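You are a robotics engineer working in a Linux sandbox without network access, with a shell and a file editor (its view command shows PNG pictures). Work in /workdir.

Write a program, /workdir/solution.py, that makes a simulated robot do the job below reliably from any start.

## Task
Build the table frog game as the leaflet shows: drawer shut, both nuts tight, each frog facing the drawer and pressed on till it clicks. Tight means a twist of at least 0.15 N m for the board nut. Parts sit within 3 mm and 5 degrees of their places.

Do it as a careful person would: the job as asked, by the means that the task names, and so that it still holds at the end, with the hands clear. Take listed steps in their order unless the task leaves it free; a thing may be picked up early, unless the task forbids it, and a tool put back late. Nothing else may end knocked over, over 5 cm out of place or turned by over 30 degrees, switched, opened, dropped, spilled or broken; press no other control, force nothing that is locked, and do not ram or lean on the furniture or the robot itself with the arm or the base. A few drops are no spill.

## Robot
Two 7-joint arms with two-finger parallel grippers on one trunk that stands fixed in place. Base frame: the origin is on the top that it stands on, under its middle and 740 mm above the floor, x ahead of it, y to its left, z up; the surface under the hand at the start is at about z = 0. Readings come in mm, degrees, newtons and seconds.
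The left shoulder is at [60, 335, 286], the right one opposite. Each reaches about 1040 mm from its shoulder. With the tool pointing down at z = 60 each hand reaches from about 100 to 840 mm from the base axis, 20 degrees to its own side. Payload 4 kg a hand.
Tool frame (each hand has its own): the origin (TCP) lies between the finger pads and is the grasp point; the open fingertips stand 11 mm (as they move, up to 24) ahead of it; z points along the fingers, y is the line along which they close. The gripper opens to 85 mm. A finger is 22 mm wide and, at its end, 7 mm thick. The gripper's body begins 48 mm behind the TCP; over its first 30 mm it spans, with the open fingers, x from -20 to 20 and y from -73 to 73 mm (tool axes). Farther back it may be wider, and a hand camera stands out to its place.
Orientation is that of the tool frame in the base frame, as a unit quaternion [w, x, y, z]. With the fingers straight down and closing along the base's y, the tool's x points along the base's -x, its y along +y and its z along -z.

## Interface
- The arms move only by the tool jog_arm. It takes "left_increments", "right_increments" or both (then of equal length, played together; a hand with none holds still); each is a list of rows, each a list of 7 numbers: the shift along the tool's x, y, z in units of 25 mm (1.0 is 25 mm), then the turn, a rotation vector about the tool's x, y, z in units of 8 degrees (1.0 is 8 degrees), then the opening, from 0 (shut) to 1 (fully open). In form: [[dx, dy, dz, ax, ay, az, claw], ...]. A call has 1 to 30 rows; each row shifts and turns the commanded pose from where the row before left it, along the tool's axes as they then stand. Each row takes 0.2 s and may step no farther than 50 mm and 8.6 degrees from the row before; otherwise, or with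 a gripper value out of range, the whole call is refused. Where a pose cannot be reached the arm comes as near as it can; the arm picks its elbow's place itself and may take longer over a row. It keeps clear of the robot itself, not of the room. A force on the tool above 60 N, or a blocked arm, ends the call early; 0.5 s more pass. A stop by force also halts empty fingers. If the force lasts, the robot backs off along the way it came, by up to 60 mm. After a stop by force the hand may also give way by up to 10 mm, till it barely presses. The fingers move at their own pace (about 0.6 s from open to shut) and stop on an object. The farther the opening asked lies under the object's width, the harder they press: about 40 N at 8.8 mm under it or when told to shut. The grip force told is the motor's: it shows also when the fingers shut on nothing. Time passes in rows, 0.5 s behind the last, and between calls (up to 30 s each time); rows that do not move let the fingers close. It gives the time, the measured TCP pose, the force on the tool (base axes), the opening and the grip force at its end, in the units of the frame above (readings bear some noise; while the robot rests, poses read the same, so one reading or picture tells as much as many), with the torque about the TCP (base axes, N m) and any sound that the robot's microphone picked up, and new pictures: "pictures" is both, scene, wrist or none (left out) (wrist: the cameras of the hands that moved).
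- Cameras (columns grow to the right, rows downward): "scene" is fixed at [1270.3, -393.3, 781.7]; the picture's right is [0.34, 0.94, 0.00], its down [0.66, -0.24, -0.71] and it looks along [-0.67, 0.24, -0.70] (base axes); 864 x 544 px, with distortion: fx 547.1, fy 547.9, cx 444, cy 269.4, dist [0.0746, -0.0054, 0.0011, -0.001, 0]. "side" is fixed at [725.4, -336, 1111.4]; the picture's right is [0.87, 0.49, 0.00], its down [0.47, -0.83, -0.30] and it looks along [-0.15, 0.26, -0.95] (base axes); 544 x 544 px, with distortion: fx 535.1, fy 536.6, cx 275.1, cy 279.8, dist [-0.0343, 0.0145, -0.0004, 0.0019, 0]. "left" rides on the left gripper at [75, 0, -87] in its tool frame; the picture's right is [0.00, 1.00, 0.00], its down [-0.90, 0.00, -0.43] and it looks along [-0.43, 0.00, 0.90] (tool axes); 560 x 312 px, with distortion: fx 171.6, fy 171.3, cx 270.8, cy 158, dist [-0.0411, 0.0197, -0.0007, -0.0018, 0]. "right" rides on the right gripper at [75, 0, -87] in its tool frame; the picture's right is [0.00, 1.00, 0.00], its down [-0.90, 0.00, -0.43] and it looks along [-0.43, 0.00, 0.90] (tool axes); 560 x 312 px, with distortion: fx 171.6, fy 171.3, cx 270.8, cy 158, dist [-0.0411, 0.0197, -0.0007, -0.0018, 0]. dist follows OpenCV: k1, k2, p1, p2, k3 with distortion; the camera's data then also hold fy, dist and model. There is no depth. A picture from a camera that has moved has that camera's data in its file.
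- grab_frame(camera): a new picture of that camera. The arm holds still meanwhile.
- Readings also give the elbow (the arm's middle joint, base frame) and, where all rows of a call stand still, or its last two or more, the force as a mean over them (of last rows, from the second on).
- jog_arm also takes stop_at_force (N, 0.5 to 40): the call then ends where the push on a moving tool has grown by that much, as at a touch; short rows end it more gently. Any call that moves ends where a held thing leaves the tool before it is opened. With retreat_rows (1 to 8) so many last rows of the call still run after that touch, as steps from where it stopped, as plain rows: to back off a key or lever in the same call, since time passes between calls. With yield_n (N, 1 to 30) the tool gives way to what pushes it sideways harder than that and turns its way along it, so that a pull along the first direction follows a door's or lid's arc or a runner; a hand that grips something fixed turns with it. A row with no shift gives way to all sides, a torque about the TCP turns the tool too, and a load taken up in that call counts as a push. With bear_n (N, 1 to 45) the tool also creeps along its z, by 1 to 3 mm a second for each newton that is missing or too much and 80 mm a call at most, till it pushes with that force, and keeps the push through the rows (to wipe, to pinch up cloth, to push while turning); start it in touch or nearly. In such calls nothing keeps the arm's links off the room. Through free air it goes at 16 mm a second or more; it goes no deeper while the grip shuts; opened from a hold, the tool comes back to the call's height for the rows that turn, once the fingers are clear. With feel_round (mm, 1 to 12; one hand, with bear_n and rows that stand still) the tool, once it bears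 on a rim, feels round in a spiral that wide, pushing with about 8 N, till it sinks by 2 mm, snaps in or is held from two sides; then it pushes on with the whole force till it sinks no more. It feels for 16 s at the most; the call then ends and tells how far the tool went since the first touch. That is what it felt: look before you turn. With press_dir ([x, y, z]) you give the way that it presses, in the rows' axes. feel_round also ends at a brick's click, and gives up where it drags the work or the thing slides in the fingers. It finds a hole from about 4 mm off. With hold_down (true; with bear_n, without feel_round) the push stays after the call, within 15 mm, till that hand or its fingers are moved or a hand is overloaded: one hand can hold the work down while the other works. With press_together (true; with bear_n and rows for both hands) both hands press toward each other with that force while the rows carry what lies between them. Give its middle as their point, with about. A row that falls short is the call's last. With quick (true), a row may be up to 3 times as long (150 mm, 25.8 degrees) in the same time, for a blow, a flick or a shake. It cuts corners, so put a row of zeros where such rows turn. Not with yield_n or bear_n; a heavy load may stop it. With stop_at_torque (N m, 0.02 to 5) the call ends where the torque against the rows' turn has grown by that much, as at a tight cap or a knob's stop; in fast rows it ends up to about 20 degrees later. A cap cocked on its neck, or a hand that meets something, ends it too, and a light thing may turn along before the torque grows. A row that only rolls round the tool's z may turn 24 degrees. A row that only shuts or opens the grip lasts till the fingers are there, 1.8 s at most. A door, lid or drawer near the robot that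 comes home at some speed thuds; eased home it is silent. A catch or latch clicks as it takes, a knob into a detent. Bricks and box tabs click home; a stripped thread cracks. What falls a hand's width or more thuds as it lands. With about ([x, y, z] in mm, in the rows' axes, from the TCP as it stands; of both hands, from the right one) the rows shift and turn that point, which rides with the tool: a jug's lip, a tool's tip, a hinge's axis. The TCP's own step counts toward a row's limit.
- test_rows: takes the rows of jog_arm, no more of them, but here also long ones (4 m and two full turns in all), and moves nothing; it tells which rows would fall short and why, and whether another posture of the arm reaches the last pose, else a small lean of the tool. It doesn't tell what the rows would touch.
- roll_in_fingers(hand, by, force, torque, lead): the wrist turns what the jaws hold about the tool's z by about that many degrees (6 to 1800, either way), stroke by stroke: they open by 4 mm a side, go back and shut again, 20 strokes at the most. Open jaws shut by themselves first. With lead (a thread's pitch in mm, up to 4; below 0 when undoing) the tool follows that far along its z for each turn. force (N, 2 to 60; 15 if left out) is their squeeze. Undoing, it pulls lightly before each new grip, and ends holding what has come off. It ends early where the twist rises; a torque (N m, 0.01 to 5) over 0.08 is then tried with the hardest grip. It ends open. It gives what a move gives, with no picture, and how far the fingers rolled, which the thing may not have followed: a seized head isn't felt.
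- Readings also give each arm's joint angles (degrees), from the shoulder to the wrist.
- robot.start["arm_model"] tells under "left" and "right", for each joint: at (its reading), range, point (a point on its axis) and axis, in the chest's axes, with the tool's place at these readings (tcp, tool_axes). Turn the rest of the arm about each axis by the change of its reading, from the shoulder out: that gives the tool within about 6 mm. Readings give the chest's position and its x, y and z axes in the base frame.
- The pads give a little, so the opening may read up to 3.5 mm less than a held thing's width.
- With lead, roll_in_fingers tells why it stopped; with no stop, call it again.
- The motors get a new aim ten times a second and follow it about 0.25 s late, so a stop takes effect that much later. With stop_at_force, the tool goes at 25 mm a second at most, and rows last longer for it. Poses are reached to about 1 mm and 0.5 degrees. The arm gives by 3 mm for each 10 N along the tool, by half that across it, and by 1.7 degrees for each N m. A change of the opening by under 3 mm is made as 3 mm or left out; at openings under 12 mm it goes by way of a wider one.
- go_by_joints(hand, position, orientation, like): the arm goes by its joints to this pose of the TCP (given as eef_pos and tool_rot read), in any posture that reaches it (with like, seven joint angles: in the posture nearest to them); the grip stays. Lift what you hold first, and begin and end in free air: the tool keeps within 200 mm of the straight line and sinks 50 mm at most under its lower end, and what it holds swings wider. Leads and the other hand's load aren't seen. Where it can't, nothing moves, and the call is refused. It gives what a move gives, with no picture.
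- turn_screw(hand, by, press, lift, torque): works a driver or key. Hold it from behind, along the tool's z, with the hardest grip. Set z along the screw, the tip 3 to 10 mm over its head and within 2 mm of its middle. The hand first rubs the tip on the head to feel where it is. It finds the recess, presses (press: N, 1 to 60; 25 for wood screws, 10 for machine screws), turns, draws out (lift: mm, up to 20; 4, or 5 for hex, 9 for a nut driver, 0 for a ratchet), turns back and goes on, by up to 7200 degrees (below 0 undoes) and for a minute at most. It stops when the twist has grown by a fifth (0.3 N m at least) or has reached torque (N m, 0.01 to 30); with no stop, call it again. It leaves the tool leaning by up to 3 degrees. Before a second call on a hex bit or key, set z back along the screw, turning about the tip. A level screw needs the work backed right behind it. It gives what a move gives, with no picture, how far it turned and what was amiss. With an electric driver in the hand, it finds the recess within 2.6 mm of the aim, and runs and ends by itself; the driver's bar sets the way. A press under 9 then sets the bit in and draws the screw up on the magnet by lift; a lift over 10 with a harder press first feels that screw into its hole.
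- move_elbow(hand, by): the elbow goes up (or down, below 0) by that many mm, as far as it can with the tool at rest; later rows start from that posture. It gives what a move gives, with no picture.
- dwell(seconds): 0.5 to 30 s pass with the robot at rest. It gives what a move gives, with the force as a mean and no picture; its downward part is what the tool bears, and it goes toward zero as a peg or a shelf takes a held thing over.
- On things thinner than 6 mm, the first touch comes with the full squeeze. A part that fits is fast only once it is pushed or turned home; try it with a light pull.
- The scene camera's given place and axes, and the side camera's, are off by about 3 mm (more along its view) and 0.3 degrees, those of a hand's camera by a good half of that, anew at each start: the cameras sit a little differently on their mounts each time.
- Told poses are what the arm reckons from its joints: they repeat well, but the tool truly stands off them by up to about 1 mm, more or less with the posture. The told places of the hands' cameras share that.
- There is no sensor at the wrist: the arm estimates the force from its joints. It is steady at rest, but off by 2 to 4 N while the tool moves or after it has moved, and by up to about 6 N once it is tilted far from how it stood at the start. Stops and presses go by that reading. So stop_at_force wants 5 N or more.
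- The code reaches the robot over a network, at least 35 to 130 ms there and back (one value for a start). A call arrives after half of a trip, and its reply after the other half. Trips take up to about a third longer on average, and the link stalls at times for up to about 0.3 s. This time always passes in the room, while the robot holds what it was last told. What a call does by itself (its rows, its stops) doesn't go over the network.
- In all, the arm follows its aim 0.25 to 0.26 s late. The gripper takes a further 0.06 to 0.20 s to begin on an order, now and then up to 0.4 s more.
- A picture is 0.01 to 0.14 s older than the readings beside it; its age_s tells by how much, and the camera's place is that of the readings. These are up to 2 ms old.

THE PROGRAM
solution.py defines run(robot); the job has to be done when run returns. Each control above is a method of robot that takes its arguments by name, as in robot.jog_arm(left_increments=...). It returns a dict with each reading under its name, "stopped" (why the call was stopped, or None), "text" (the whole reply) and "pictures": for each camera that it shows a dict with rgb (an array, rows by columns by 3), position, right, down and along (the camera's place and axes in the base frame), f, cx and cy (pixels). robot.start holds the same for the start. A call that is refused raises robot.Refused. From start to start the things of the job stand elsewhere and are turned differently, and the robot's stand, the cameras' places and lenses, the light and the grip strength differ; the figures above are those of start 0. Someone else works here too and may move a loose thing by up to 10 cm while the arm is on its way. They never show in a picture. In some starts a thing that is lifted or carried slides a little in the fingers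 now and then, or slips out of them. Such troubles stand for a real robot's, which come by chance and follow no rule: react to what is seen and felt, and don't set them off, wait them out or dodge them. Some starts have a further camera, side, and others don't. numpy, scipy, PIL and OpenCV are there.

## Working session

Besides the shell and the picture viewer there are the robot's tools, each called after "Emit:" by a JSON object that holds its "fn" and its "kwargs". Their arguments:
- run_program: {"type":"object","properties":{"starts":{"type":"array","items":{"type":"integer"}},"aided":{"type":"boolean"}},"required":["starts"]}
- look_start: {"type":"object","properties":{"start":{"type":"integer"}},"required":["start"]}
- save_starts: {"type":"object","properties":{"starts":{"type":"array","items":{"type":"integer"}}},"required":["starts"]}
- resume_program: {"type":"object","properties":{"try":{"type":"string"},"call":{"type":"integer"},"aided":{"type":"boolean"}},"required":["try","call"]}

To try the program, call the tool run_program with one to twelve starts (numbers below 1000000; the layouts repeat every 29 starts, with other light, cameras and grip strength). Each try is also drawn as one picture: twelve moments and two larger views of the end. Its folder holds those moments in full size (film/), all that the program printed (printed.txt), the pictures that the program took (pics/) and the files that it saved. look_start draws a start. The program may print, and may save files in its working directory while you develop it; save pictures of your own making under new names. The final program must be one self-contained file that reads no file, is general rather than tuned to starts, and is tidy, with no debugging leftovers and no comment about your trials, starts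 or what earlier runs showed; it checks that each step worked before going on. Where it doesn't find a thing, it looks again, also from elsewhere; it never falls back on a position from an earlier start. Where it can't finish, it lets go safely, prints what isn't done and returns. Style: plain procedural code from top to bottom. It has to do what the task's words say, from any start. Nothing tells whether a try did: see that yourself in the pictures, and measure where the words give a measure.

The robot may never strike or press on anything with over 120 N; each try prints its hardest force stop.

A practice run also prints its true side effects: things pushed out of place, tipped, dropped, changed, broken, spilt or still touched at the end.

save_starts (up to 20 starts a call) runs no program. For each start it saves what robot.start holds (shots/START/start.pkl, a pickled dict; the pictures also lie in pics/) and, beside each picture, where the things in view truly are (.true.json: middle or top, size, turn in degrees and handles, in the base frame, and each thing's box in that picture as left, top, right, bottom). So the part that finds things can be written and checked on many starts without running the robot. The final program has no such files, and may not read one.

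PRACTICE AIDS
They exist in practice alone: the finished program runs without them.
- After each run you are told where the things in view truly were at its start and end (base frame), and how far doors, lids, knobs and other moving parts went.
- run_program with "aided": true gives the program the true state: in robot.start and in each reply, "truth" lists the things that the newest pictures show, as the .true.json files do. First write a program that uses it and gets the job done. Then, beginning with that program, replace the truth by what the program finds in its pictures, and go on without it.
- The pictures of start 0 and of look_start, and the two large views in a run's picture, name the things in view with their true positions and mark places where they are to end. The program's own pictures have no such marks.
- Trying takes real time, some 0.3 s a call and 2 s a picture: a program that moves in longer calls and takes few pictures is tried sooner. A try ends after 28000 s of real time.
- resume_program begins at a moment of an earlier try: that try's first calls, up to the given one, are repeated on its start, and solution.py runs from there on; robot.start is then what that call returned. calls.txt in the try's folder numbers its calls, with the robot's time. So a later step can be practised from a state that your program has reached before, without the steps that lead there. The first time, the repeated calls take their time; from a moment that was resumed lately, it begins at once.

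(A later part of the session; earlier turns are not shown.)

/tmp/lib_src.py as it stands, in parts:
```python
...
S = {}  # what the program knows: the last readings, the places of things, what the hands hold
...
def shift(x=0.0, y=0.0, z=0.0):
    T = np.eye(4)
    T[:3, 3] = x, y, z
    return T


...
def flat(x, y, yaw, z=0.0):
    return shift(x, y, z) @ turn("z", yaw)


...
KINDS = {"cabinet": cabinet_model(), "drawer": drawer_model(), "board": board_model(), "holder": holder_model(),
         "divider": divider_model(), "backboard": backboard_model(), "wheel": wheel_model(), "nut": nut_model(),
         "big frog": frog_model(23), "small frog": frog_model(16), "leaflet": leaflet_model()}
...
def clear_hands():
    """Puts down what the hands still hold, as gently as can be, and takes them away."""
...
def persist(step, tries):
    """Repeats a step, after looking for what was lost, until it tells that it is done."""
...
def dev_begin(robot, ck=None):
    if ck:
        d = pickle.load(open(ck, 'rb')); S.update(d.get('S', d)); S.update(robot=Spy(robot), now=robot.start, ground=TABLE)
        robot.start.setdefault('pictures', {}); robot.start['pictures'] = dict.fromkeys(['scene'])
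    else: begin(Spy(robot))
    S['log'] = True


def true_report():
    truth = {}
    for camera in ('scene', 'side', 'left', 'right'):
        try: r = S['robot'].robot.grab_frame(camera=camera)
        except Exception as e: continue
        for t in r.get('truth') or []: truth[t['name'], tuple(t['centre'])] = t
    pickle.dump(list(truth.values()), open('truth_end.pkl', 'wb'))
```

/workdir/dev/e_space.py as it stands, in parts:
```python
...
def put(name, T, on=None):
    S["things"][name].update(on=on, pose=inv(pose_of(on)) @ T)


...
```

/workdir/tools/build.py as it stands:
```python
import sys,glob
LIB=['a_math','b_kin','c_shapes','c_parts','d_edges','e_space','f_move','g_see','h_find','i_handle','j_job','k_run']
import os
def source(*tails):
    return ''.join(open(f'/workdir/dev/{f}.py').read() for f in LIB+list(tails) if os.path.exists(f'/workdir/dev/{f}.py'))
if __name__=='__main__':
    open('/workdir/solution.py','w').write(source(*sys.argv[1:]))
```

```bash
cd /workdir && cat dev/g_see.py dev/h_find.py
```

```text
# ---------------------------------------------------------------- looking

MOUNT = np.array([[0, -0.9023, -0.4311, 75], [1, 0, 0, 0], [0, -0.4311, 0.9023, -87], [0, 0, 0, 1]])


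def make_view(camera, picture):
    """A picture with its camera's pose and lens, and the parts of the robot that hide things in it."""
    pose = shift(*picture["position"])
    pose[:3, :3] = Rotation.from_matrix(np.column_stack([picture["right"], picture["down"], picture["along"]])).as_matrix()
    view = {"camera": camera, "rgb": picture["rgb"], "soft": cv2.GaussianBlur(np.float32(picture["rgb"]), (0, 0), 0.6),
            "K": np.array([[picture["f"], 0, picture["cx"]], [0, picture.get("fy", picture["f"]), picture["cy"]], [0, 0, 1]]),
            "dist": np.array(picture.get("dist", np.zeros(5)), float), "pose": pose,
            "screens": POST + [column(hand) for hand in HANDS]}
    if camera in HANDS:
        view["tool"] = pose @ inv(MOUNT)
        view["pose"] = pose @ S["mount"][camera]
        view["screens"] += placed(view["tool"], hand_blocks(opening_of(camera))[:11])
        S["bias"][camera] = view["tool"][:3, 3] - S["now"][camera + "_eef_pos"]
    view["screens"] += [b for hand in HANDS if hand != camera for b in arm_blocks(hand, joints(hand))]
    return view


def look(camera):
    return make_view(camera, S["robot"].grab_frame(camera=camera)["pictures"][camera])


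def aimed(point, distance, yaw, lean=0.0):
    """The tool pose, turned by yaw and leaning toward its camera, from which that looks at a point so far off."""
    R = turn("z", yaw) @ DOWN @ turn("y", lean)
    return shift(*point) @ R @ shift(*-distance * MOUNT[:3, 2] - MOUNT[:3, 3])


def begin(robot):
    S.update(robot=robot, now=robot.start, things={}, failures={}, lost=set(), fast=set(), clicks=0, bother=25, watched=False, ground=TABLE, bias={hand: np.zeros(3) for hand in HANDS},
             mount={hand: np.eye(4) for hand in HANDS}, claw={hand: 85.0 for hand in HANDS},
             arm={hand: read_arm(robot.start["arm_model"][hand], np.array(robot.start["chest position"])) for hand in HANDS})


def overview(aside=0):
    """Pictures of the whole table from both hands, turned by aside degrees, and from the fixed cameras."""
    views = []
    for hand, side in zip(HANDS, (1, -1)):
        park(other(hand))
        for x, y, distance, yaw, lean in ((780, 60, 500, -15, 40), (450, 130, 450, 0, 25), (90, 170, 450, 20, 0)):
            if go_to(hand, [aimed((x, y * side, 0), distance + more, 180 + (yaw + aside) * side, lean) for more in (0, 40, 80)]):
                views.append(look(hand))
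    park("right")
    return views + [look(camera) for camera in S["robot"].start["pictures"] if camera not in HANDS]


def views_round(point, count, distance, hand=None):
    """Pictures of a point from several sides, taken by this hand or else by a free one that can get there."""
    rings = ((0, 10, 0), (0, -10, 0), (70, 10, 20), (70, -10, 20), (40, 40, 70), (90, 65, 90))  # farther by, lean, cost
    poses = np.array([aimed(point, distance + more, yaw, lean) for more, lean, _ in rings for yaw in range(0, 360, 30)])
    screens = POST + [b for b in thing_blocks(*HANDS) if b[0][2, 3] > 60]
    blind = np.array([hidden(eye, point + np.array([[0, 0, 10.0]]), screens, 20)[0] for eye in (poses @ MOUNT)[:, :3, 3]])
    cost = 60 * blind + np.repeat([extra for _, _, extra in rings], 12)
    hand = hand or min(HANDS, key=lambda h: np.sort(reach(h, poses)[1] + cost)[:8].clip(0, 250).sum() + 2000 * bool(held_by(h)))
    park(other(hand))
    if not held_by(hand) and S["claw"][hand] < 85 and clearance(tool(hand), hand_blocks(85), thing_blocks())[0] > 3:
        set_claw(hand, 85)
    Q, effort = reach(hand, poses)
    cost, views = cost + effort, []
    while len(views) < count and np.isfinite(cost.min()):
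        i = np.argmin(cost + 0.1 * np.abs(Q - joints(hand)).max(1))
        if route(hand, Q[i]) is not None:
            travel(hand, Q[i])
            views.append(look(hand))
            cost += 120 * np.exp(-np.array([gap(poses[i], T)[1] / 70 for T in poses]) ** 2)
        cost[i] = np.inf
    return views


# ---------------------------------------------------------------- finding things by their colours

MIDDLE = np.array([450.0, 0.0, 0.0])  # of what the arms can reach
AWAY = shift(0, 0, -5000)  # the pose of a thing that has not been found


def colours_in(view):
    """Each pixel's colour, judged against the table's grey."""
    if "colours" not in view:
        table = np.mgrid[0:900:12, -350:350:12, 0:1].reshape(3, -1).T.astype(float)
        table = table[in_picture(view, *project(view, table))]
        table = table[~hidden(view["pose"][:3, 3], table, view["screens"] + thing_blocks(), 5)]
        seen = sample(view["soft"], project(view, table)[0]) if len(table) > 50 else view["soft"].reshape(-1, 3)
        plain = (np.ptp(seen, axis=1) < 0.38 * seen.max(1)) & (seen.max(1) > 30)
        grey = np.median(seen[plain], 0) if plain.any() else 128
        hue, saturation, value = cv2.split(cv2.cvtColor(np.float32(view["soft"] / grey), cv2.COLOR_RGB2HSV))
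        by_hue = np.array([RED, BROWN, WOOD, BRASS, UNKNOWN, GREEN, UNKNOWN, BLUE, UNKNOWN, RED])
        colours = by_hue[np.digitize(hue, [9.5, 21.5, 31, 60, 95, 180, 195, 265, 335])]
        plain = saturation < np.where(colours >= GREEN, 0.17, 0.24)
        colours[plain] = np.where(value > 1.3, WHITE, GREY)[plain]
        colours[value < np.where(plain, 0.3, 0.14)] = UNKNOWN
        view["colours"] = colours
    return view["colours"]


def colours_at(view, points, screens, only=np.arange(9) > 0):
    """The colours seen toward these points; unknown where something known stands before them."""
    pixels, depth = project(view, points)
    inside = in_picture(view, pixels, depth)
    colours = np.zeros(len(points), int)
    colours[inside] = colours_in(view)[tuple(np.round(pixels[inside]).astype(int).T[::-1])]
    ask = np.flatnonzero(only[colours])
    colours[ask[hidden(view["pose"][:3, 3], points[ask], view["screens"] + screens, 3)]] = UNKNOWN
    return colours, inside


def level_grid(centre, cell, count):
    """A square of count by count points round the centre, at its height."""
    steps = (np.arange(count) - count // 2) * cell
    return np.stack(np.meshgrid(steps, steps, [0], indexing="ij"), -1).reshape(-1, 3) + centre


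def likely_spots(views, skin, main, cell, centre, radius, screens, count):
    """Where, within the radius round the centre, the pictures agree in showing the skin's main colour amid grey."""
    cell = max(1.5 * cell, radius / 130)
    size = 2 * int(radius / cell) + 1
    grid = level_grid([*centre[:2], np.median(skin[skin[:, 3] == main, 2])], cell, size)
    colours, inside = map(np.array, zip(*(colours_at(view, grid, screens, EVIDENCE[main] > 0.5) for view in views)))
    votes, grey = ((seen.sum(0) / (inside.sum(0) + 0.3 * len(views))).reshape(size, size) ** 2
                   for seen in (EVIDENCE[main][colours] > 0.5, colours == GREY))
    width = skin[:, :2].std(0).mean() / cell
    votes = ndimage.gaussian_filter(votes, width) - ndimage.gaussian_filter(votes, 2.5 * width)
    votes *= 0.02 + ndimage.gaussian_filter(grey, 2.5 * width)
    peaks = np.flatnonzero((votes == ndimage.maximum_filter(votes, int(3 * width) + 2)) & (votes > 1e-4))
    return grid[peaks[np.argsort(-votes.ravel()[peaks])[:count]]]


def best_views(views, spot, cell, screens):
    """The few views that show the spot largest, most from above and least hidden."""
    near = level_grid(spot, 4 * cell, 5)
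    worth = [np.mean(colours_at(view, near, screens)[0] != UNKNOWN) ** 2 * view["K"][0, 0] ** 0.7
             * (view["pose"][2, 3] - spot[2]) / np.sum((view["pose"][:3, 3] - spot) ** 2) for view in views]
    return [views[i] for i in np.argsort(worth)[::-1][:3] if worth[i] >= 0.4 * max(worth)]


def match(view, skin, cell, spot, yaws, screens):
    """How well the view shows the skin, for each turn and each shift on a grid round the spot: 1 at best."""
    size = 64
    eye = view["pose"][:3, 3] - spot
    seen = colours_at(view, level_grid(spot, cell, size), screens)[0].reshape(size, size)
    scale = eye[2] / np.maximum(eye[2] - (skin[:, 2] - spot[2]), 20)
    turned = np.exp(1j * np.radians(yaws))[:, None] * (skin[:, 0] + 1j * skin[:, 1])
    cast = (complex(*eye[:2]) * (1 - scale) + turned * scale) / cell
    rows, columns = (np.clip(np.round(c).astype(int) + size // 2, 0, size - 1) for c in (cast.real, cast.imag))
    drawn = np.zeros((len(yaws), size, size), np.uint8)
    drawn[np.arange(len(yaws))[:, None], rows, columns] = skin[:, 3]
    own = np.unique(drawn)[1:]
    around = ndimage.maximum_filter(drawn > 0, (1, 5, 5)) & (drawn == 0)
    pairs = [(drawn == c, EVIDENCE[c][seen]) for c in own] + [(around, -0.5 * (seen > GREY) - 0.5 * (EVIDENCE[own].max(0)[seen] > 0.5))]
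    total = sum(np.conj(fft.rfft2(np.float32(a))) * fft.rfft2(np.float32(b)) for a, b in pairs)
    return fft.fftshift(fft.irfft2(total), (1, 2))[:, 20:45, 20:45] / (drawn > 0).sum((1, 2))[:, None, None]


def shape_of(name):
    """The model of a thing together with all that it bears."""
    parts = [(inv(pose_of(name)) @ pose_of(n), kind_of(n)) for n in S["things"] if rides(n, name)]
    return {**kind_of(name), "blocks": blocks_on(name), "skin": np.concatenate([moved_skin(T, p["skin"]) for T, p in parts]),
            "outline": np.concatenate([moved_outline(T, p["outline"]) for T, p in parts])}


def on_table(part, T):
    """The nearest pose in which the part rests on the table."""
    rest = max(part["rests"], key=lambda rest: rest[2, :3] @ T[2, :3])
    frame = T @ inv(rest)
    return flat(*frame[:2, 3], yaw_of(frame)) @ rest


def settled(part, T):
    """The pose in which the part rests on the table if T is near one, else T itself."""
    far, angle = gap(T @ shift(*part["middle"]), on_table(part, T) @ shift(*part["middle"]))
    return on_table(part, T) if far < 4 and angle < (5 if part["cell"] > 3 else 14) else T


def refine(views, part, T, spreads, screens, reaches=(8, 5, 3, 2, 1.5), axes=np.eye(4)):
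    """Fits a pose by shifts and turns along these axes; returns it and the share of the outline that is found."""
    middle = shift(*apply(T, part["middle"]) - axes[:3, 3]) @ axes
    rest = inv(middle) @ T
    x, share = fit_outline([(view, part, lambda x: middle @ nudge(x) @ rest, screens) for view in views], spreads, reaches)
    return middle @ nudge(x) @ rest, share


def refine_on_table(views, part, T, screens, reaches=(8, 5, 3, 2, 1.5)):
    T = on_table(part, T)
    rocking = 0.15 if T[2, 2] > 0.9 else 2.5
    return refine(views, part, T, [6, 6, 0.6, rocking, rocking, 6 if part["symmetry"] > 10 else 0.01], screens, reaches)


def best_fit(fit, T, step, enough):
    """Starts a fit from T, then from a step to each side of it, as it may have caught on a neighbouring edge."""
    best = fit(T)
    for aside in np.concatenate([np.diag([step, step, 6]), -np.diag([step, step, 6])]):
        if best[1] < enough:
            best = max(best, fit(T @ flat(*aside)), key=lambda result: result[1])
    return best


def search(name, views, centre, radius, count):
    """For the likeliest spots round the centre: how well the thing fits there, and in which pose; the best first."""
    part, screens = shape_of(name), thing_blocks(name)
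    cell, skin, yaws = part["cell"], part["skin"], np.arange(0, part["symmetry"], 10.0)
    middle = skin[skin[:, 3] == part["colour"], :3].mean(0)
    rests = [shift(*-apply(rest, middle) * [1, 1, 0]) @ rest for rest in part["rests"]]
    results = []
    for spot in likely_spots(views, moved_skin(rests[-1], skin), part["colour"], cell, centre, radius, screens, count) if views else []:
        best, matches, fits = best_views(views, spot, cell, screens), [], []
        for rest in rests:
            lying = moved_skin(rest, skin)
            scores = np.mean([match(view, lying[np.argsort(lying[:, 2])], cell, spot, yaws, screens) for view in best], 0)
            tops = scores.max((1, 2))
            for i in np.flatnonzero((tops >= np.roll(tops, 1)) & (tops >= np.roll(tops, -1))):
                offset = (np.array(np.unravel_index(scores[i].argmax(), scores[i].shape)) - 12) * cell
                matches.append((float(tops[i]), flat(*spot[:2] + offset, yaws[i]) @ rest))
        matches.sort(key=lambda m: -m[0])
        for score, T in matches[:5]:
            if score > max(0.05, matches[0][0] - 0.2):
                T, share = refine_on_table(best, part, T, screens, (5, 3, 2, 1.5))
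                fits.append((0.5 * score + share, T, score))
        for _, T, score in sorted(fits, key=lambda f: -f[0])[:1]:
            T, share = best_fit(lambda T: refine_on_table(best, part, T, screens), T, cell, 0.75 if cell > 3 else 0)
            results.append((0.5 * score + share, T, share))
    return sorted(results, key=lambda f: -f[0])


def novelty(view, name, points):
    """Toward each point: how much the colour seen speaks for a thing, and how far the sight is free (1: to the point).

    A colour that the known thing behind it would show as well counts for nothing."""
    eye, others = view["pose"][:3, 3], [n for n in S["things"] if not rides(n, name)]
    free = np.array([sight(eye, eye + 3 * (points - eye), blocks, 0.5)
                     for blocks in [view["screens"]] + [placed(pose_of(n), kind_of(n)["blocks"]) for n in others]])
    palettes = np.array([np.ones(9)] + [kind_of(n)["palette"] for n in others])
    seen = colours_at(view, points, [], np.zeros(9, bool))[0]
    explained = (free.min(0) < 1) & (palettes[free.argmin(0), seen] >= 0.4)
    return np.where(kind_of(name)["palette"][seen] == 1, ~explained, -0.7) * (seen != UNKNOWN), 3 * free.min(0)


def cover(sheets, skin, cell, spot, turns, middles):
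    """For each pose of the skin about the spot: the worth of all that it covers in the sheets, and that per cell."""
    points = np.float32(skin @ turns.as_matrix().transpose(0, 2, 1) + middles[:, None])
    gain, area = -0.5 * np.sum(points[..., 2] < -1 - spot[2], 1), 1
    for axes, distance, worth, free in sheets:
        local = points @ np.float32(axes)
        depth = 1 + local[..., 2] / distance
        index = np.clip(local[..., :2] / (cell * depth[..., None]) + 32.5, 0, 63).astype(int) @ [64, 1]
        covered = np.zeros((len(points), 64 * 64 + 1), np.float32)
        np.put_along_axis(covered, np.where(depth < free[index] + 0.01, index, -1), 1, 1)
        gain, area = gain + covered[:, :-1] @ worth, area + covered[:, :-1].sum(1)
    return gain, gain / area


def climb(name, views, spot):
    """Poses near the spot that have climbed, by random steps, to cover a thing's colours in all views; the best first."""
    part, sheets = kind_of(name), []
    skin = RANDOM.permutation(part["skin"][:, :3])[:1200] - part["middle"]
    span = np.linalg.norm(skin, axis=1).max()
    for view in views:
        eye = view["pose"][:3, 3]
        frame = rod(eye, 2 * spot - eye, 0)[0]
        sheets.append((frame[:3, :3], np.linalg.norm(eye - spot), *novelty(view, name, apply(frame, level_grid((0, 0, 0), span / 15, 64)))))
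    turns, middles = Rotation.from_quat(RANDOM.normal(size=(600, 4))), RANDOM.normal(0, span / 6, (600, 3))
    gains = np.full(600, -np.inf)
    for step in np.geomspace(0.35, 0.04, 100):
        spin, slide = RANDOM.normal(0, step, (2, len(gains), 3)) * RANDOM.random((2, len(gains), 1))
        tried = Rotation.from_rotvec(spin) * turns, middles + slide * span / 2
        gain = cover(sheets, skin, span / 15, spot, *tried)[0]
        better, gains = (gain > gains)[:, None], np.maximum(gain, gains)
        keep = np.argsort(-gains)[:max(60, int(0.95 * len(gains)))]
        turns = Rotation.from_quat(np.where(better, tried[0].as_quat(), turns.as_quat())[keep])
        middles, gains = np.where(better, tried[1], middles)[keep], gains[keep]
    return [(score, nudge([*middle, *vector]) @ shift(*-part["middle"])) for score, middle, vector
            in zip(cover(sheets, skin, span / 15, spot, turns, middles)[1], middles + spot, turns.as_rotvec(degrees=True))]


def search_aloft(name, views, centre, radius):
    """Like search, for a thing that may lie at any height and slant, as on top of others."""
    if len(views) < 2:
        return []
    part, screens = shape_of(name), thing_blocks(name)
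    span = np.linalg.norm(part["skin"][:, :3] - part["middle"], axis=1).max()
    grids = np.array([level_grid([*centre[:2], z], radius / 32, 64) for z in np.arange(3, 140, radius / 32)])
    votes = np.array([sum(worth * (free > 1) for worth, free in (novelty(view, name, grid) for view in views)) for grid in grids])
    votes = ndimage.gaussian_filter(np.maximum(votes - 1, 0).reshape(-1, 64, 64), 8 * span / radius, mode="constant").ravel()
    spots, results, least = grids.reshape(-1, 3), [], 0.2 * votes.max()

    def fit(score, T):
        T, share = refine(views, part, T, [4, 4, 4, 6, 6, 6], screens, (5, 3, 2, 1.5))
        borne = -4 - 2 * part["cell"] < clearance(T, part["blocks"], screens + [TABLE])[0] < 6
        return (0.5 * score + share + 0.08 * (part["cell"] > 5 and T[2, 2] > 0.9)) * borne, T, share, score

    while votes.max() > least and len(results) < 3:
        spot, starts = spots[votes.argmax()], []
        votes[np.linalg.norm(spots - spot, axis=1) < 1.5 * span] = 0
        for score, T in climb(name, views, spot):
            if len(starts) < 12 and all(far > span / 8 or angle > 15 for far, angle in (
                    gap(T @ flip, start) for _, start in starts for flip in part["flips"])):
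                starts.append((score, T))
        fits = sorted((fit(*start) for start in starts), key=lambda f: -f[0])
        changes = [turn("z", spun) for spun in range(30, 360, 30)] if part["round"] else [
            shift(*part["middle"]) @ turn(axis, 180) @ shift(*-part["middle"]) for axis in "xyz"]
        fits += [fit(score, T @ change) for _, T, _, score in fits[:2] for change in changes]
        for _ in range(16):
            _, T, _, score = max(fits, key=lambda f: f[0])
            fits.append(fit(score, T @ shift(*part["middle"]) @ nudge(RANDOM.normal(0, 2.5, 6)) @ shift(*-part["middle"])))
        merit, T, share, _ = max(fits, key=lambda f: f[0])
        results.append((merit, max((T @ flip for flip in part["flips"]), key=lambda T: T[2, 2]), share))
    return sorted(results, key=lambda f: -f[0])


def facing(views, name, T):
    """The backboard has the same shape in four poses: takes the one that its paint shows, if it shows another."""
    part, screens = kind_of(name), thing_blocks(name)

    def shown(T):
        scores = [0]
        for view in views:
            side = unit(apply(inv(T), view["pose"][:3, 3]) - part["middle"])[1]
            face = part["skin"][part["skin"][:, 1] * np.sign(side) > 3]
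            seen = colours_at(view, apply(T, face[:, :3]), screens)[0]
            scores.append(EVIDENCE[face[:, 3].astype(int), seen].mean() * (abs(side) > 0.3))
        return sum(scores)

    return max((T @ flip for flip in part["flips"]), key=lambda U: shown(U) + 0.1 * np.allclose(U, T)) if name == "backboard" else T


def find_in(views, name, centre, radius):
    """Looks for a thing in these pictures and, once the hands may go low, makes sure of it from close by."""
    part = kind_of(name)
    put(name, AWAY)
    for merit, T, share in search(name, views, centre, radius, 6)[:4]:
        DBG('  far', name, '%.2f %.2f' % (merit, share), P(T))
        if S["ground"] is TABLE:
            middle, distance = apply(T, part["middle"]), 180 + 10 * part["cell"]
            close = [view for view in views if np.linalg.norm(apply(view["pose"], (0, 0, distance)) - middle) < 80]
            if len(close) < 2:
                put(name, T)
                close = views_round(middle, 2, distance)
                views += close
                put(name, AWAY)
            merit, T, share = (search(name, close, middle, 110, 3) + [(0, T, 0)])[0]
            DBG('  near', name, '%.2f %.2f' % (merit, share), P(T))
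        if merit > (0.82 if S["ground"] is TABLE else 0.58):
            put(name, facing(views, name, T))
            return True
    return False


def find_near(name, centre):
    """Looks closely for a thing round this spot, on the table and on top of other things."""
    def best(views, centre, radius):
        found = [(merit + 0.08, T, share) for merit, T, share in search(name, views, centre, radius, 3)]
        found = sorted(found + search_aloft(name, views, centre, radius), key=lambda f: -f[0])
        DBG('  best', name, [('%.2f %.2f' % (m, s), P(T)) for m, T, s in found[:3]], ERR(name, found[0][1]) if found else '')
        return found

    part = kind_of(name)
    put(name, AWAY)
    wide = views_round(np.array([*centre[:2], 40]), 3, 290)
    for merit, T, _ in best(wide, centre, 170)[:2]:
        if merit > 0.55:
            middle = apply(T, part["middle"])
            put(name, T)
            close = views_round(middle, 3, 160 + 14 * part["cell"])
            put(name, AWAY)
            for merit, T, _ in best(close, middle, 50 + 12 * part["cell"])[:1]:
                if merit > 0.92:
                    put(name, facing(wide + close, name, T))
                    return True
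    return False


def find_leaflet(views):
    """Puts the leaflet where its print is seen best, and tells whether its outline lies there too."""
    part, size = KINDS["leaflet"], 128
    cell, skin = part["cell"], part["skin"]
    seen = {z: np.array([colours_at(view, level_grid(MIDDLE + z * UP, cell, size), [])[0] for view in views]) for z in set(skin[:, 2])}
    layers = [(EVIDENCE[int(c)][seen[z]].sum(0) / (np.sum(seen[z] > 0, 0) + 1.5)).reshape(size, size) for z, c in skin[:, 2:]]
    yaws = np.arange(0, 360, 4)
    steps = [np.round(apply(turn("z", yaw), skin[:, :3])[:, :2] / cell).astype(int) for yaw in yaws]
    scores = np.array([sum(np.roll(layer, -step, (0, 1)) for layer, step in zip(layers, row)) for row in steps])
    i, *place = np.unravel_index(scores.argmax(), scores.shape)
    T, share = refine_on_table(views, part, flat(*MIDDLE[:2] + (np.array(place) - size // 2) * cell, yaws[i]), [], (12, 8, 5, 3, 2))
    DBG('  leaflet %.1f %.2f' % (scores.max(), share), P(T))
    put("leaflet", T)
    return share > 0.3


def find(name, views):
    """Looks for a thing all over the table: in these pictures first, then in new ones from elsewhere."""
    for aside in (0, 50, -50, 100):
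        if aside or not views:
            views[:] = overview(aside)
        if find_leaflet(views) if name == "leaflet" else find_in(views, name, MIDDLE, 750):
            return
    raise Stuck(f"the {name} isn't to be seen")


def find_again(name):
    """Looks for a thing that isn't where it was: round its last place, on the things that could bear it, then everywhere."""
    last = apply(pose_of(name), kind_of(name)["middle"])
    spots = ([last] if is_found(name) else []) + [pose_of(bearer)[:3, 3] for bearer in ("cabinet", "holder") if bearer != name]
    if not find_near(name, spots[0]):
        if not find_in(overview(), name, MIDDLE, 750) and not any(find_near(name, spot) for spot in spots):
            find(name, [])


def calibrate(hand):
    """Finds how a hand's camera sits on its mount, from pictures of the cabinet from four sides."""
    def fit(T):
        shots = [(view, KINDS["cabinet"], lambda x, eye=view["pose"]: eye @ nudge(x[:6]) @ inv(eye) @ T @ flat(*x[6:]),
                  thing_blocks("cabinet")) for view in views]
        x, share = fit_outline(shots, [2, 2, 3, 0.25, 0.25, 0.25, 8, 8, 3], (10, 6, 4, 3, 2, 1.5))
        return (inv(nudge(x[:6])), T @ flat(*x[6:])), share

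    for _ in range(3):
        views = views_round(apply(pose_of("cabinet"), (0, 0, 50)), 4, 230, hand)
        (mount, T), share = best_fit(fit, pose_of("cabinet"), 8, 0.8)
        DBG('  mount', hand, D(mount), P(T), '%.2f' % share)
        if share > 0.65:
            S["mount"][hand] = mount
            put("cabinet", T)
            return
        for _, T, _ in search("cabinet", views[-1:], pose_of("cabinet")[:3, 3], 200, 1):
            put("cabinet", T)
    raise Trouble("the cabinet isn't to be seen clearly")


def known_table():
    """The outline round all things and the arms' feet: the table is sure to reach that far."""
    points = [apply(pose_of(name), kind_of(name)["skin"][:, :3]) for name in S["things"]]
    points += [ring(*column(hand)[0][:3, 3], 50)[:, :3] for hand in HANDS]
    return cv2.convexHull(np.float32(np.concatenate(points)[:, :2]))


def survey():
    """Finds every thing on the table, and how the cameras sit on the hands."""
    for name in ("leaflet", "cabinet", "holder", "drawer", "board", "wheel", "big frog", "small frog 1", "small frog 2", "nut 1", "nut 2"):
        S["things"][name] = {"kind": name.rstrip(" 12"), "on": None, "pose": AWAY}
    names = list(S["things"])
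    for name, y in (("divider 1", -50), ("divider 2", 0), ("backboard", 50)):
        S["things"][name] = {"kind": name.rstrip(" 12"), "on": "holder", "pose": shift(0, y, 10)}
    for hand in HANDS:
        glide(hand, raised(tool(hand), max(0, 340 - tool(hand)[2, 3])), pace=40)
    S["ground"], views = UNSEEN, []
    for name in names[:5]:
        find(name, views)
    S["ground"] = TABLE
    for hand in HANDS[::-1]:
        calibrate(hand)
    for name in names[5:]:
        find(name, views)
    S["table"] = known_table()
    return True
```

```bash
cd /workdir && grep -n "backboard" runs/025_start12/log.txt | cut -c1-200 | head -50; ls runs/025_start12/ | grep -E "^v0(8[5-9]|9[0-3])"; sed -n '914,919p' runs/025_start12/calls.txt | cut -c1-150
```

```text
470:2189.2 c770 fetch backboard 10 4 ['37', '43', '56']
471:2189.2 c770 pick backboard ('backboard', 'right', 1) 37 [718.2 -26.4 10.9 | yaw -19.3 tilt 0.1] [686.4 -15.2 130.9 | yaw 160.7 tilt 14.9]
480:2274.6 c794 fetch backboard 10 4 ['41', '54', '61']
481:2274.6 c794 pick backboard ('backboard', 'right', 2) 41 [761.2 -38.0 10.4 | yaw -20.8 tilt 1.0] [728.0 -24.2 129.4 | yaw 159.5 tilt 29.1]
483:2293.3 c798   locate backboard 0.34 [-0.18 5.46 0.13 | 1.62 0.43 0.98]  1 ERR! -10.1 -66.7 58.9 y1.0 t-98.4
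484:2293.3 c798 TROUBLE the backboard isn't where it was
488:2309.0 c804   locate backboard 0.34 [0.74 -2.06 -0.41 | 8.67 -0.46 0.60]  1 ERR! -15.6 -81.1 57.9 y0.8 t-91.3
490:2339.2 c810   best backboard [('1.01 0.75', '[794.1 91.8 6.4 | yaw -21.2 tilt 80.3]'), ('0.78 0.60', '[750.5 -27.1 11.0 | yaw 158.7 tilt 83.6]')] ERR -1.7 0.9 2.1 y-0.2 t-19.7
492:2380.6 c821   best backboard [('1.05 0.72', '[798.3 88.6 1.6 | yaw -21.9 tilt 79.2]'), ('0.60 0.35', '[751.6 -31.8 3.3 | yaw -21.3 tilt 89.1]')] ERR 1.8 -1.7 -1.3 y-0.9 t-20.8
493:2380.6 c821 fetch backboard 10 0 []
495:2406.6 c828 drag backboard [  0. 100.   0.] [751.3 -28.1 25.7 | yaw -21.9 tilt 79.2] [769.6 25.9 47.0 | yaw 29.9 tilt 30.5] [0.2, -1.7, 0.5]
497:2413.8 c830 TROUBLE the backboard had to be drawn into the open
498:2452.2 c842   best backboard [('1.02 0.75', '[735.3 57.1 4.2 | yaw 145.9 tilt 88.8]'), ('0.98 0.72', '[735.4 57.0 3.5 | yaw -34.1 tilt 89.0]')] ERR -0.9 0.0 1.4 y-179.1 t-1.2
499:2481.2 c849   best backboard [('1.22 0.91', '[808.7 162.8 4.9 | yaw 145.3 tilt 89.6]'), ('1.18 0.90', '[736.0 57.6 5.3 | yaw -34.7 tilt 89.7]')] ERR 0.3 0.2 1.3 y-179.7 t-0.4
500:2481.2 c849 fetch backboard 10 0 []
502:2509.1 c857 drag backboard [-15.53  57.96   0.  ] [735.9 57.6 5.7 | yaw -34.7 tilt 89.6] [764.5 107.0 34.1 | yaw 30.2 tilt 30.4] [0.8, -1.9, -0.2]
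504:2515.6 c859 TROUBLE the backboard had to be drawn into the open
505:2553.4 c869   best backboard [('1.09 0.81', '[733.4 110.9 4.0 | yaw 156.2 tilt 88.7]'), ('0.97 0.75', '[785.1 227.8 6.2 | yaw -23.8 tilt 88.6]')] ERR -0.8 0.4 1.5 y-179.8 t-1.3
506:2592.5 c881   best backboard [('1.29 0.97', '[786.7 228.1 5.1 | yaw 155.8 tilt 89.9]'), ('1.25 0.96', '[734.4 111.4 5.1 | yaw -24.2 tilt 89.9]')] ERR 0.5 0.7 1.2 y179.8 t-0.1
507:2592.5 c881 fetch backboard 10 0 []
509:2618.7 c888 drag backboard [-25.98 -15.     0.  ] [734.3 111.4 5.3 | yaw -24.2 tilt 89.9] [752.3 166.7 34.1 | yaw 30.0 tilt 30.0] [-0.9, -2.0, -0.1]
511:2623.1 c890 TROUBLE the backboard had to be drawn into the open
512:2666.0 c905   best backboard [('1.11 0.83', '[762.0 214.7 5.1 | yaw -23.8 tilt 89.9]'), ('1.09 0.81', '[710.4 97.5 5.1 | yaw -23.8 tilt 89.8]')] ERR 0.2 1.1 1.3 y0.2 t-0.1
513:2697.0 c916   best backboard [('1.21 0.89', '[710.9 97.0 5.2 | yaw 156.3 tilt 89.9]'), ('1.10 0.82', '[710.5 97.3 5.0 | yaw -23.8 tilt 89.9]')] ERR 0.6 0.6 1.3 y-179.7 t-0.1
514:2697.0 c916 fetch backboard 10 0 []
516:2724.4 c924 drag backboard [28.98  7.76  0.  ] [710.9 97.0 5.2 | yaw -23.7 tilt 89.9] [729.1 154.6 33.9 | yaw 30.2 tilt 30.1] [-0.1, -2.4, -0.1]
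518:2729.4 c926 TROUBLE the backboard had to be drawn into the open
519:2766.5 c937   best backboard [('1.11 0.81', '[746.3 103.4 4.2 | yaw -15.8 tilt 88.9]'), ('1.06 0.79', '[746.5 103.1 3.4 | yaw -15.7 tilt 89.0]')] ERR -0.3 -0.1 1.5 y0.2 t-1.1
521:2803.0 c948   best backboard [('1.30 0.97', '[747.6 103.9 5.2 | yaw 164.2 tilt 89.9]'), ('1.24 0.97', '[747.6 103.9 5.1 | yaw -15.8 tilt 90.0]')] ERR 1.0 0.5 1.3 y-179.8 t-0.1
522:2803.0 c948 fetch backboard 10 0 []
524:2827.8 c955 drag backboard [-25.98 -15.     0.  ] [747.6 103.9 5.2 | yaw -15.8 tilt 89.9] [758.3 164.8 34.2 | yaw 30.4 tilt 30.2] [-0.5, -2.9, -1.0]
526:2832.2 c957 TROUBLE the backboard had to be drawn into the open
527:2874.2 c975   best backboard [('1.13 0.84', '[723.2 90.2 5.1 | yaw 164.1 tilt 89.7]'), ('1.05 0.83', '[758.4 213.3 4.9 | yaw -15.9 tilt 89.9]')] ERR -0.3 0.7 1.4 y-179.9 t-0.3
528:2904.9 c986   best backboard [('1.20 0.89', '[723.8 90.0 5.1 | yaw 164.2 tilt 89.9]'), ('1.14 0.86', '[724.3 89.9 5.0 | yaw -15.8 tilt 90.0]')] ERR 0.3 0.6 1.3 y-179.8 t-0.1
529:2904.9 c986 fetch backboard 10 0 []
531:2934.9 c994 drag backboard [ 0. 30.  0.] [723.8 90.0 5.1 | yaw -15.8 tilt 89.9] [734.1 150.8 34.0 | yaw 29.8 tilt 30.4] [-1.7, -2.4, -0.9]
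533:2939.6 c996 TROUBLE the backboard had to be drawn into the open
535:2986.0 c1013   best backboard [('1.11 0.81', '[755.1 242.1 5.3 | yaw 165.7 tilt 89.9]'), ('1.05 0.76', '[724.3 117.9 5.2 | yaw -14.2 tilt 89.8]')] ERR 0.3 1.1 1.4 y179.7 t-0.1
536:3012.7 c1024   best backboard [('1.23 0.91', '[724.4 117.8 5.2 | yaw 165.9 tilt 89.8]'), ('1.19 0.90', '[724.4 117.9 5.1 | yaw -14.1 tilt 90.0]')] ERR 1.0 0.9 1.4 y179.9 t-0.2
537:3012.7 c1024 fetch backboard 10 0 []
539:3041.0 c1032 drag backboard [ -7.76 -28.98   0.  ] [724.4 117.8 5.2 | yaw -14.1 tilt 89.8] [732.3 178.1 33.9 | yaw 30.0 tilt 29.9] [0.1, -1.7, 0.1]
541:3045.4 c1034 TROUBLE the backboard had to be drawn into the open
542:3083.2 c1046   best backboard [('1.18 0.88', '[717.1 91.2 5.3 | yaw 164.4 tilt 89.8]'), ('1.12 0.86', '[717.3 91.2 4.9 | yaw -15.6 tilt 89.8]')] ERR 0.3 0.8 1.5 y-179.6 t-0.2
543:3115.2 c1055   best backboard [('1.16 0.88', '[716.1 91.1 5.2 | yaw 164.2 tilt 89.9]'), ('1.15 0.87', '[716.1 91.1 5.0 | yaw -15.8 tilt 90.0]')] ERR -0.4 0.7 1.4 y-179.8 t-0.1
544:3115.2 c1055 fetch backboard 10 0 []
546:3142.6 c1063 drag backboard [28.98  7.76  0.  ] [716.1 91.1 5.2 | yaw -15.8 tilt 89.9] [726.5 151.8 34.1 | yaw 29.8 tilt 30.3] [-1.5, -3.0, -0.5]
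548:3147.1 c1065 TROUBLE the backboard had to be drawn into the open
549:3186.9 c1076   best backboard [('1.12 0.83', '[747.0 99.2 4.4 | yaw -13.2 tilt 88.9]'), ('0.98 0.76', '[776.5 223.5 5.6 | yaw -13.0 tilt 89.2]')] ERR -1.4 0.5 1.6 y-0.2 t-1.1
550:3223.7 c1087   best backboard [('1.27 0.95', '[748.4 99.4 4.9 | yaw 166.9 tilt 89.5]'), ('1.25 0.95', '[748.4 99.4 4.7 | yaw -13.1 tilt 89.8]')] ERR -0.1 0.7 1.4 y179.9 t-0.5
551:3223.7 c1087 fetch backboard 10 0 []
v0864.pkl
v0867.pkl
v0869.pkl
v0871.pkl
v0877.pkl
v0881.pkl
v0896.pkl
v0901.pkl
v0905.pkl
v0908.pkl
v0912.pkl
v0916.pkl
v0931.pkl
v0935.pkl
v0937.pkl
v0939.pkl
914 2688.0 s go_by_joints
915 2697.0 s go_by_joints
916 2697.1 s grab_frame
917 2705.0 s go_by_joints
918 2708.1 s go_by_joints
919 2712.8 s go_by_joints
```

```bash
cd /workdir && cat > dev/r1.py <<'EOF'


def run(robot):
    dev_begin(robot, '/workdir/runs/025_start12/v0916.pkl')
    S.setdefault('watched', False); S['lost'].clear(); S['failures'] = {}
    put('backboard', flat(710.9, 97.0, -23.7) @ shift(0, 0, 0) @ KINDS['backboard']['rests'][2]) if False else None
    put('backboard', flat(736, 155, 0, 0)); S['things']['backboard']['dropped'] = True; S['lost'].add('backboard')
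    try:
        print(persist(build, 3))
    except Stuck as s:
        print(s)
    clear_hands(); true_report()
EOF
python3 tools/build.py x_dbg r1
```

```text
(no output)
```

Emit:
{"fn": "resume_program", "kwargs": {"try": "025_start12", "call": 916, "aided": true}}

```text
start 12: the program ran to its end; ended at 3858 s after 364 calls; force stops 0; side effects: frog small on the floor; picture: runs/026_start12/film.png
truly, at the start (base frame, mm): frog game cabinet middle [482.0, -14.0, 40.0], turned 0.0 degrees; lane drawer middle [938.0, 27.0, 19.0], turned -27.0 degrees; lane divider middle [687.0, -121.0, 26.0], turned -19.0 degrees; lane divider middle [703.0, -73.0, 26.0], turned -19.0 degrees; painted backboard middle [719.0, -26.0, 74.0], turned -19.0 degrees; hole board middle [288.0, 47.0, 19.0], turned -85.0 degrees; mill wheel middle [539.0, -203.0, 13.0], turned -134.0 degrees; board nut middle [155.0, -11.0, 7.0], turned 94.0 degrees; board nut middle [186.0, -166.0, 7.0], turned -167.0 degrees; big brass frog middle [90.0, 95.0, 19.0], turned 145.0 degrees; small brass frog middle [278.0, -303.0, 14.0], turned -95.0 degrees; small brass frog middle [428.0, -149.0, 14.0], turned 103.0 degrees; leaflet middle [353.0, 286.0, 133.0], turned 1.0 degrees; board holder middle [703.0, -73.0, 11.0], turned -19.0 degrees
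truly, at the end (base frame, mm): frog game cabinet middle [476.0, -51.0, 40.0], turned -30.0 degrees; lane drawer middle [463.0, -73.0, 30.0], turned -30.0 degrees; lane divider middle [448.0, -45.0, 32.0], turned 60.0 degrees; lane divider middle [493.0, -71.0, 32.0], turned -120.0 degrees; painted backboard middle [506.0, 5.0, 126.0], turned -30.0 degrees; hole board middle [470.0, -61.0, 81.0], turned -30.0 degrees; mill wheel middle [518.0, -258.0, 13.0], turned 152.0 degrees; board nut middle [378.0, -44.0, 76.0], turned 53.0 degrees; board nut middle [532.0, -130.0, 76.0], turned 145.0 degrees; big brass frog middle [468.0, -59.0, 101.0], turned -70.0 degrees; small brass frog middle [491.0, -20.0, 84.0], turned 83.0 degrees; leaflet middle [353.0, 286.0, 133.0], turned 1.0 degrees
the backboard had to be stood up
the small frog 2 isn't to be seen
```

```bash
cd /workdir && cut -c1-210 runs/026_start12/log.txt | head -90
```

```text
2766.4 c930   best backboard [('1.17 0.90', '[731.7 23.0 5.0 | yaw 170.1 tilt 89.3]'), ('1.14 0.85', '[731.7 22.7 4.1 | yaw -9.9 tilt 89.2]')] ERR -1.3 1.1 1.8 y-179.9 t-0.7
2811.3 c946   best backboard [('1.16 0.83', '[732.6 22.5 4.8 | yaw 170.0 tilt 89.5]'), ('1.12 0.82', '[732.7 22.4 4.7 | yaw -10.0 tilt 89.6]')] ERR -0.3 0.5 1.3 y-180.0 t-0.5
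2811.3 c946 == checkpoint drawer cpu 17 pics 247
2811.3 c946 == checkpoint divider 1 cpu 17 pics 247
2811.3 c946 == checkpoint divider 2 cpu 17 pics 247
2811.3 c946 == checkpoint board cpu 17 pics 247
2811.3 c946 == checkpoint nut 1 cpu 17 pics 247
2811.3 c946 == checkpoint nut 2 cpu 17 pics 247
2811.3 c946 == checkpoint small frog 1 cpu 17 pics 247
2811.3 c946 == checkpoint small frog 2 cpu 17 pics 247
2811.3 c946 == checkpoint big frog cpu 17 pics 247
2811.3 c946 == checkpoint wheel cpu 17 pics 247
2811.3 c946 fetch backboard 10 0 []
2828.8 c951   locate backboard 0.94 [0.22 -0.21 -0.07 | -0.45 0.02 -0.15]  2 ERR -0.1 0.4 1.0 y-0.0 t-0.0
2828.8 c951 raise [732.8 22.3 0.0 | yaw 80.0 tilt 0.0] 128 right 50 0
2852.7 c959   at the edge [1.29 -1.07 -5.47 | -0.05 -0.26 0.17] [-0.7, -2.1, 2.4]
2867.9 c965   at the edge [0.49 -1.11 -6.89 | -0.10 -0.15 0.28] [-0.1, -0.1, 3.6]
2872.2 c967   pinched [-23.83 -1.67 -7.38 | -0.30 -0.38 0.51] [2.7, 7.3, 3.0]
2874.0 c968   raised 15 [-1.88 -1.44 2.50 | 0.33 0.14 -0.00] [0.1, 7.3, 0.9]
2875.8 c969   raised 30 [-5.35 0.17 1.14 | 0.03 0.13 0.19] [-0.7, 5.4, 4.3]
2878.1 c970   raised 45 [-3.97 0.32 0.99 | -0.25 -0.08 0.09] [0.4, 4.9, 4.3]
2879.9 c971   raised 60 [-4.50 -0.28 2.08 | -0.30 -0.35 -0.28] [0.3, 4.4, 5.8]
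2881.7 c972   raised 75 [-2.21 -1.15 2.02 | -0.03 -0.34 0.03] [-0.1, 1.7, 7.4]
2883.5 c973   raised 90 [2.27 -0.73 2.38 | 0.07 -0.08 -0.02] [1.6, 4.0, 6.9]
2891.4 c976 TROUBLE the backboard had to be stood up
2916.4 c983   off the way [ 29.4  64.   -6.   11.8  10.5  95.7 150.1] [ 30.    61.36  -0.07  33.87   5.2   76.14 149.11]
2918.2 c985   locate backboard 0.80 [-0.68 5.51 0.53 | -0.23 -0.14 2.99]  2 ERR -0.8 0.5 0.5 y-0.0 t0.3
2918.2 c985 fetch backboard 10 4 ['28', '35', '52']
2918.2 c985 pick backboard ('backboard', 'right', 1) 28 [731.4 18.2 0.5 | yaw -7.0 tilt 0.3] [697.4 22.9 120.4 | yaw 173.0 tilt 15.1]
2921.5 c988   locate backboard 0.95 [0.30 0.81 -0.71 | 0.21 0.15 -0.06]  1 ERR -0.2 1.0 -0.2 y-0.1 t0.0
2926.8 c992   grasp [0.04 -0.74 -0.07 | -0.05 0.25 -0.25] opening 8.1 of 8 45.4
2930.0 c995   held backboard 0.99 [-1.05 -0.14 0.31 | -0.18 -0.08 -0.10] 1 ERR 0.2 0.8 -1.1 y0.3 t0.2
2938.8 c998   watch True [0.50 223.92 132.14 | 124.10 -0.21 0.02]
2938.8 c999   locate cabinet 0.67 [0.84 -1.32 -0.76 | -0.06 -0.18 -0.07]  1 ERR -0.9 0.9 -0.1 y0.5 t0.1
2938.8 c1000   witness 0.84 [0.57 0.29 0.29 | -0.00 0.05 0.06]
2938.8 c1000   held backboard 0.77 [-1.18 -0.13 -1.70 | 0.33 -0.23 0.14] 2 ERR -0.5 0.1 1.4 y0.4 t0.1
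2938.8 c1000   locate cabinet 0.73 [-0.01 -0.01 -0.01 | 0.00 0.02 0.00]  2 ERR -0.9 0.9 -0.1 y0.5 t0.0
2938.8 c1000   aim [-0.13 1.35 53.46 | -0.07 -0.11 -0.18]
2942.8 c1002   locate cabinet 0.69 [-0.10 0.03 0.01 | 0.00 -0.08 0.01]  1 ERR -1.0 1.0 -0.1 y0.6 t0.1
2942.8 c1003   witness 0.89 [0.80 -0.50 0.97 | 0.00 -0.03 -0.08]
2942.8 c1003   held backboard 0.94 [-0.67 0.10 -0.98 | 0.18 -0.43 -0.18] 2 ERR 0.0 1.0 0.4 y0.2 t0.2
2942.8 c1003   locate cabinet 0.72 [0.04 0.00 0.03 | 0.02 -0.06 -0.00]  2 ERR -1.0 1.0 -0.0 y0.5 t0.2
2942.8 c1003   aim [0.38 0.06 -0.63 | -0.12 -0.06 0.62]
2946.4 c1005   slid [0.13 0.21 0.70 | -0.05 0.06 -0.18] [-0.2, -0.9, 0.4]
2946.4 c1006   locate cabinet 0.67 [0.16 0.65 0.20 | -0.00 -0.02 0.16]  1 ERR -0.5 1.5 0.2 y0.7 t0.2
2946.4 c1007   witness 0.97 [0.70 -1.14 1.29 | -0.01 -0.00 -0.02]
2946.4 c1007   held backboard 0.76 [-0.77 0.02 1.00 | 0.14 0.39 -0.13] 2 ERR 0.2 1.4 -1.8 y0.3 t0.7
2946.4 c1007   inserted [-0.81 -0.06 -1.98 | 0.00 0.89 -0.37] [-0.2, -0.9, 0.4]
2950.3 c1010   locate cabinet 0.74 [0.12 -0.42 0.15 | -0.13 0.15 -0.23]  1 ERR -0.5 1.1 0.3 y0.5 t0.1
2950.3 c1011   witness 0.81 [0.30 -1.02 0.31 | 0.01 -0.02 -0.03]
2950.3 c1011   locate cabinet 0.78 [0.02 -0.01 -0.00 | -0.00 -0.01 -0.00]  2 ERR -0.5 1.1 0.3 y0.5 t0.1
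2950.3 c1011   locate backboard 0.90 [0.10 -0.05 -0.02 | -0.05 -0.03 -0.17]  2 ERR 0.6 1.1 0.2 y0.3 t0.2
2950.3 c1011   left backboard [0.10 -0.05 -0.02 | -0.05 -0.03 -0.17]
2950.3 c1011 == checkpoint backboard cpu 23 pics 261
2981.8 c1025   locate cabinet 0.66 [-0.56 0.40 0.34 | 0.30 -0.14 0.13]  4 ERR -1.0 1.6 0.6 y0.6 t0.3
2981.8 c1025   locate drawer 0.90 [0.01 0.79 0.32 | -0.61 -0.22 0.13]  4 ERR -0.6 1.2 0.1 y0.4 t0.5
2981.8 c1025   check drawer [-0.00 -0.97 -0.48 | -0.64 0.01 -0.16]
2981.8 c1025   locate cabinet 0.66 [0.00 -0.02 0.00 | -0.00 -0.00 -0.00]  4 ERR -1.0 1.6 0.6 y0.6 t0.3
2981.8 c1025   locate board 0.64 [-0.08 -0.14 0.02 | -0.16 0.14 -0.12]  4 ERR -1.0 1.1 1.2 y0.4 t0.2
2981.8 c1025   locate small frog 1 0.10 [-0.18 5.98 0.25 | 0.69 0.13 1.15] others 0.13 4 ERR! -55.5 21.7 10.0 y-113.5 t-100.6
2981.8 c1025   check small frog 1 [0.27 0.26 0.37 | 0.57 0.10 -2.12]
2981.8 c1025   locate cabinet 0.67 [0.09 -0.02 -0.02 | -0.01 -0.04 0.02]  4 ERR -0.9 1.5 0.6 y0.6 t0.3
2981.8 c1025   locate board 0.64 [-0.05 -0.01 0.00 | -0.03 0.05 0.01]  4 ERR -1.0 1.0 1.2 y0.4 t0.1
2981.8 c1025   locate small frog 2 0.14 [0.16 6.04 0.08 | -0.51 0.02 1.57] others 0.13 4 ERR! 48.7 -37.0 10.0 y-111.8 t-101.8
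2981.8 c1025   check small frog 2 [-0.19 0.08 0.63 | 0.31 -0.25 -0.79]
2981.8 c1025   locate cabinet 0.67 [0.05 0.01 -0.01 | 0.00 -0.02 -0.00]  4 ERR -0.9 1.5 0.6 y0.6 t0.3
2981.8 c1025   locate board 0.64 [-0.03 -0.02 0.01 | 0.04 0.02 -0.01]  4 ERR -1.0 1.0 1.2 y0.4 t0.2
2981.8 c1025   locate big frog 0.36 [-0.47 4.48 -0.01 | -1.38 0.49 7.99] others 0.34 4 ERR! 19.0 29.9 -0.7 y48.2 t-56.1
2981.8 c1025   check big frog [0.57 -0.46 0.45 | -0.61 -0.31 -0.24]
2981.8 c1025   locate cabinet 0.67 [0.04 0.03 -0.02 | 0.01 -0.02 0.01]  4 ERR -0.9 1.5 0.6 y0.6 t0.3
2981.8 c1025   locate board 0.64 [-0.02 -0.03 0.01 | -0.07 0.01 0.02]  4 ERR -1.0 1.0 1.2 y0.5 t0.1
2981.8 c1025   locate wheel 0.37 [-1.00 -1.71 -0.23 | -0.15 0.05 -5.88]  4 ERR! -64.3 172.9 79.7 y-7.5 t-85.8
2981.8 c1025   check wheel [0.01 -1.19 0.13 | -4.18 0.05 -0.05]
2981.8 c1025   locate cabinet 0.67 [0.02 0.00 -0.00 | 0.00 -0.01 -0.00]  4 ERR -0.9 1.5 0.6 y0.6 t0.3
2981.8 c1025   locate backboard 0.72 [0.01 1.46 -0.15 | 0.67 -0.17 0.04]  4 ERR -0.2 1.0 0.7 y0.5 t0.9
2981.8 c1025   check backboard [0.11 1.41 -0.17 | 0.61 -0.20 -0.13]
3014.4 c1030   locate cabinet 0.63 [-0.32 0.09 0.44 | -0.04 0.17 0.02]  2 ERR -1.0 1.7 1.0 y0.6 t0.2
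3014.4 c1030   locate board 0.62 [0.04 -0.47 -0.33 | 0.13 -0.21 0.08]  2 ERR -1.2 0.8 1.3 y0.6 t0.2
3014.4 c1030   locate wheel 0.34 [-0.07 4.89 0.09 | 0.07 0.03 -0.09]  2 ERR! -60.5 177.8 79.6 y-1.6 t-86.1
3014.4 c1030   locate cabinet 0.67 [-0.05 0.19 0.07 | 0.02 0.02 -0.00]  2 ERR -0.9 1.9 1.1 y0.6 t0.2
3014.4 c1030   locate board 0.61 [0.03 -0.17 -0.08 | -0.04 -0.04 0.00]  2 ERR -1.2 0.8 1.3 y0.6 t0.2
3014.4 c1030   locate wheel 0.34 [0.02 4.88 0.08 | 0.02 -0.01 -0.15]  2 ERR! -60.5 177.8 79.6 y-1.6 t-86.0
3014.4 c1030   locate cabinet 0.68 [0.17 0.27 -0.45 | -0.12 0.11 -0.03]  1 ERR -0.5 2.1 0.7 y0.6 t0.1
3014.4 c1030   locate board 0.63 [-0.00 0.12 0.18 | 0.58 -0.02 0.02]  1 ERR -0.8 0.9 1.1 y0.5 t0.6
3014.4 c1030   locate wheel 0.49 [-0.43 -0.46 -0.33 | -0.15 -0.15 -6.16]  1 ERR! -63.1 173.5 79.1 y-7.7 t-86.3
3014.4 c1030   locate cabinet 0.70 [-0.31 -0.66 0.20 | -0.03 -0.07 0.09]  1 ERR -1.2 1.7 0.9 y0.7 t0.1
3014.4 c1030   locate board 0.62 [0.05 -0.27 -0.47 | -0.09 0.04 -0.06]  1 ERR -1.5 0.4 0.8 y0.6 t0.5
3014.4 c1030   locate wheel 0.32 [-0.26 4.89 -0.13 | -0.48 0.05 -0.05]  1 ERR! -60.9 177.5 78.7 y-1.5 t-85.8
3041.9 c1036   best wheel [('1.19 0.74', '[517.1 -256.4 2.9 | yaw -27.4 tilt 0.9]'), ('1.07 0.58', '[518.3 -256.7 0.3 | yaw 151.9 tilt 0.0]')] ERR! -0.7 1.5 2.6 y0.6 t-89.1
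3060.2 c1042   best wheel [('1.16 0.68', '[517.9 -257.1 1.7 | yaw 151.3 tilt 0.7]'), ('1.16 0.67', '[518.4 -256.6 0.7 | yaw 152.2 tilt 0.0]')] ERR -0.1 1.1 1.4 y-0.7 t-89.3
```

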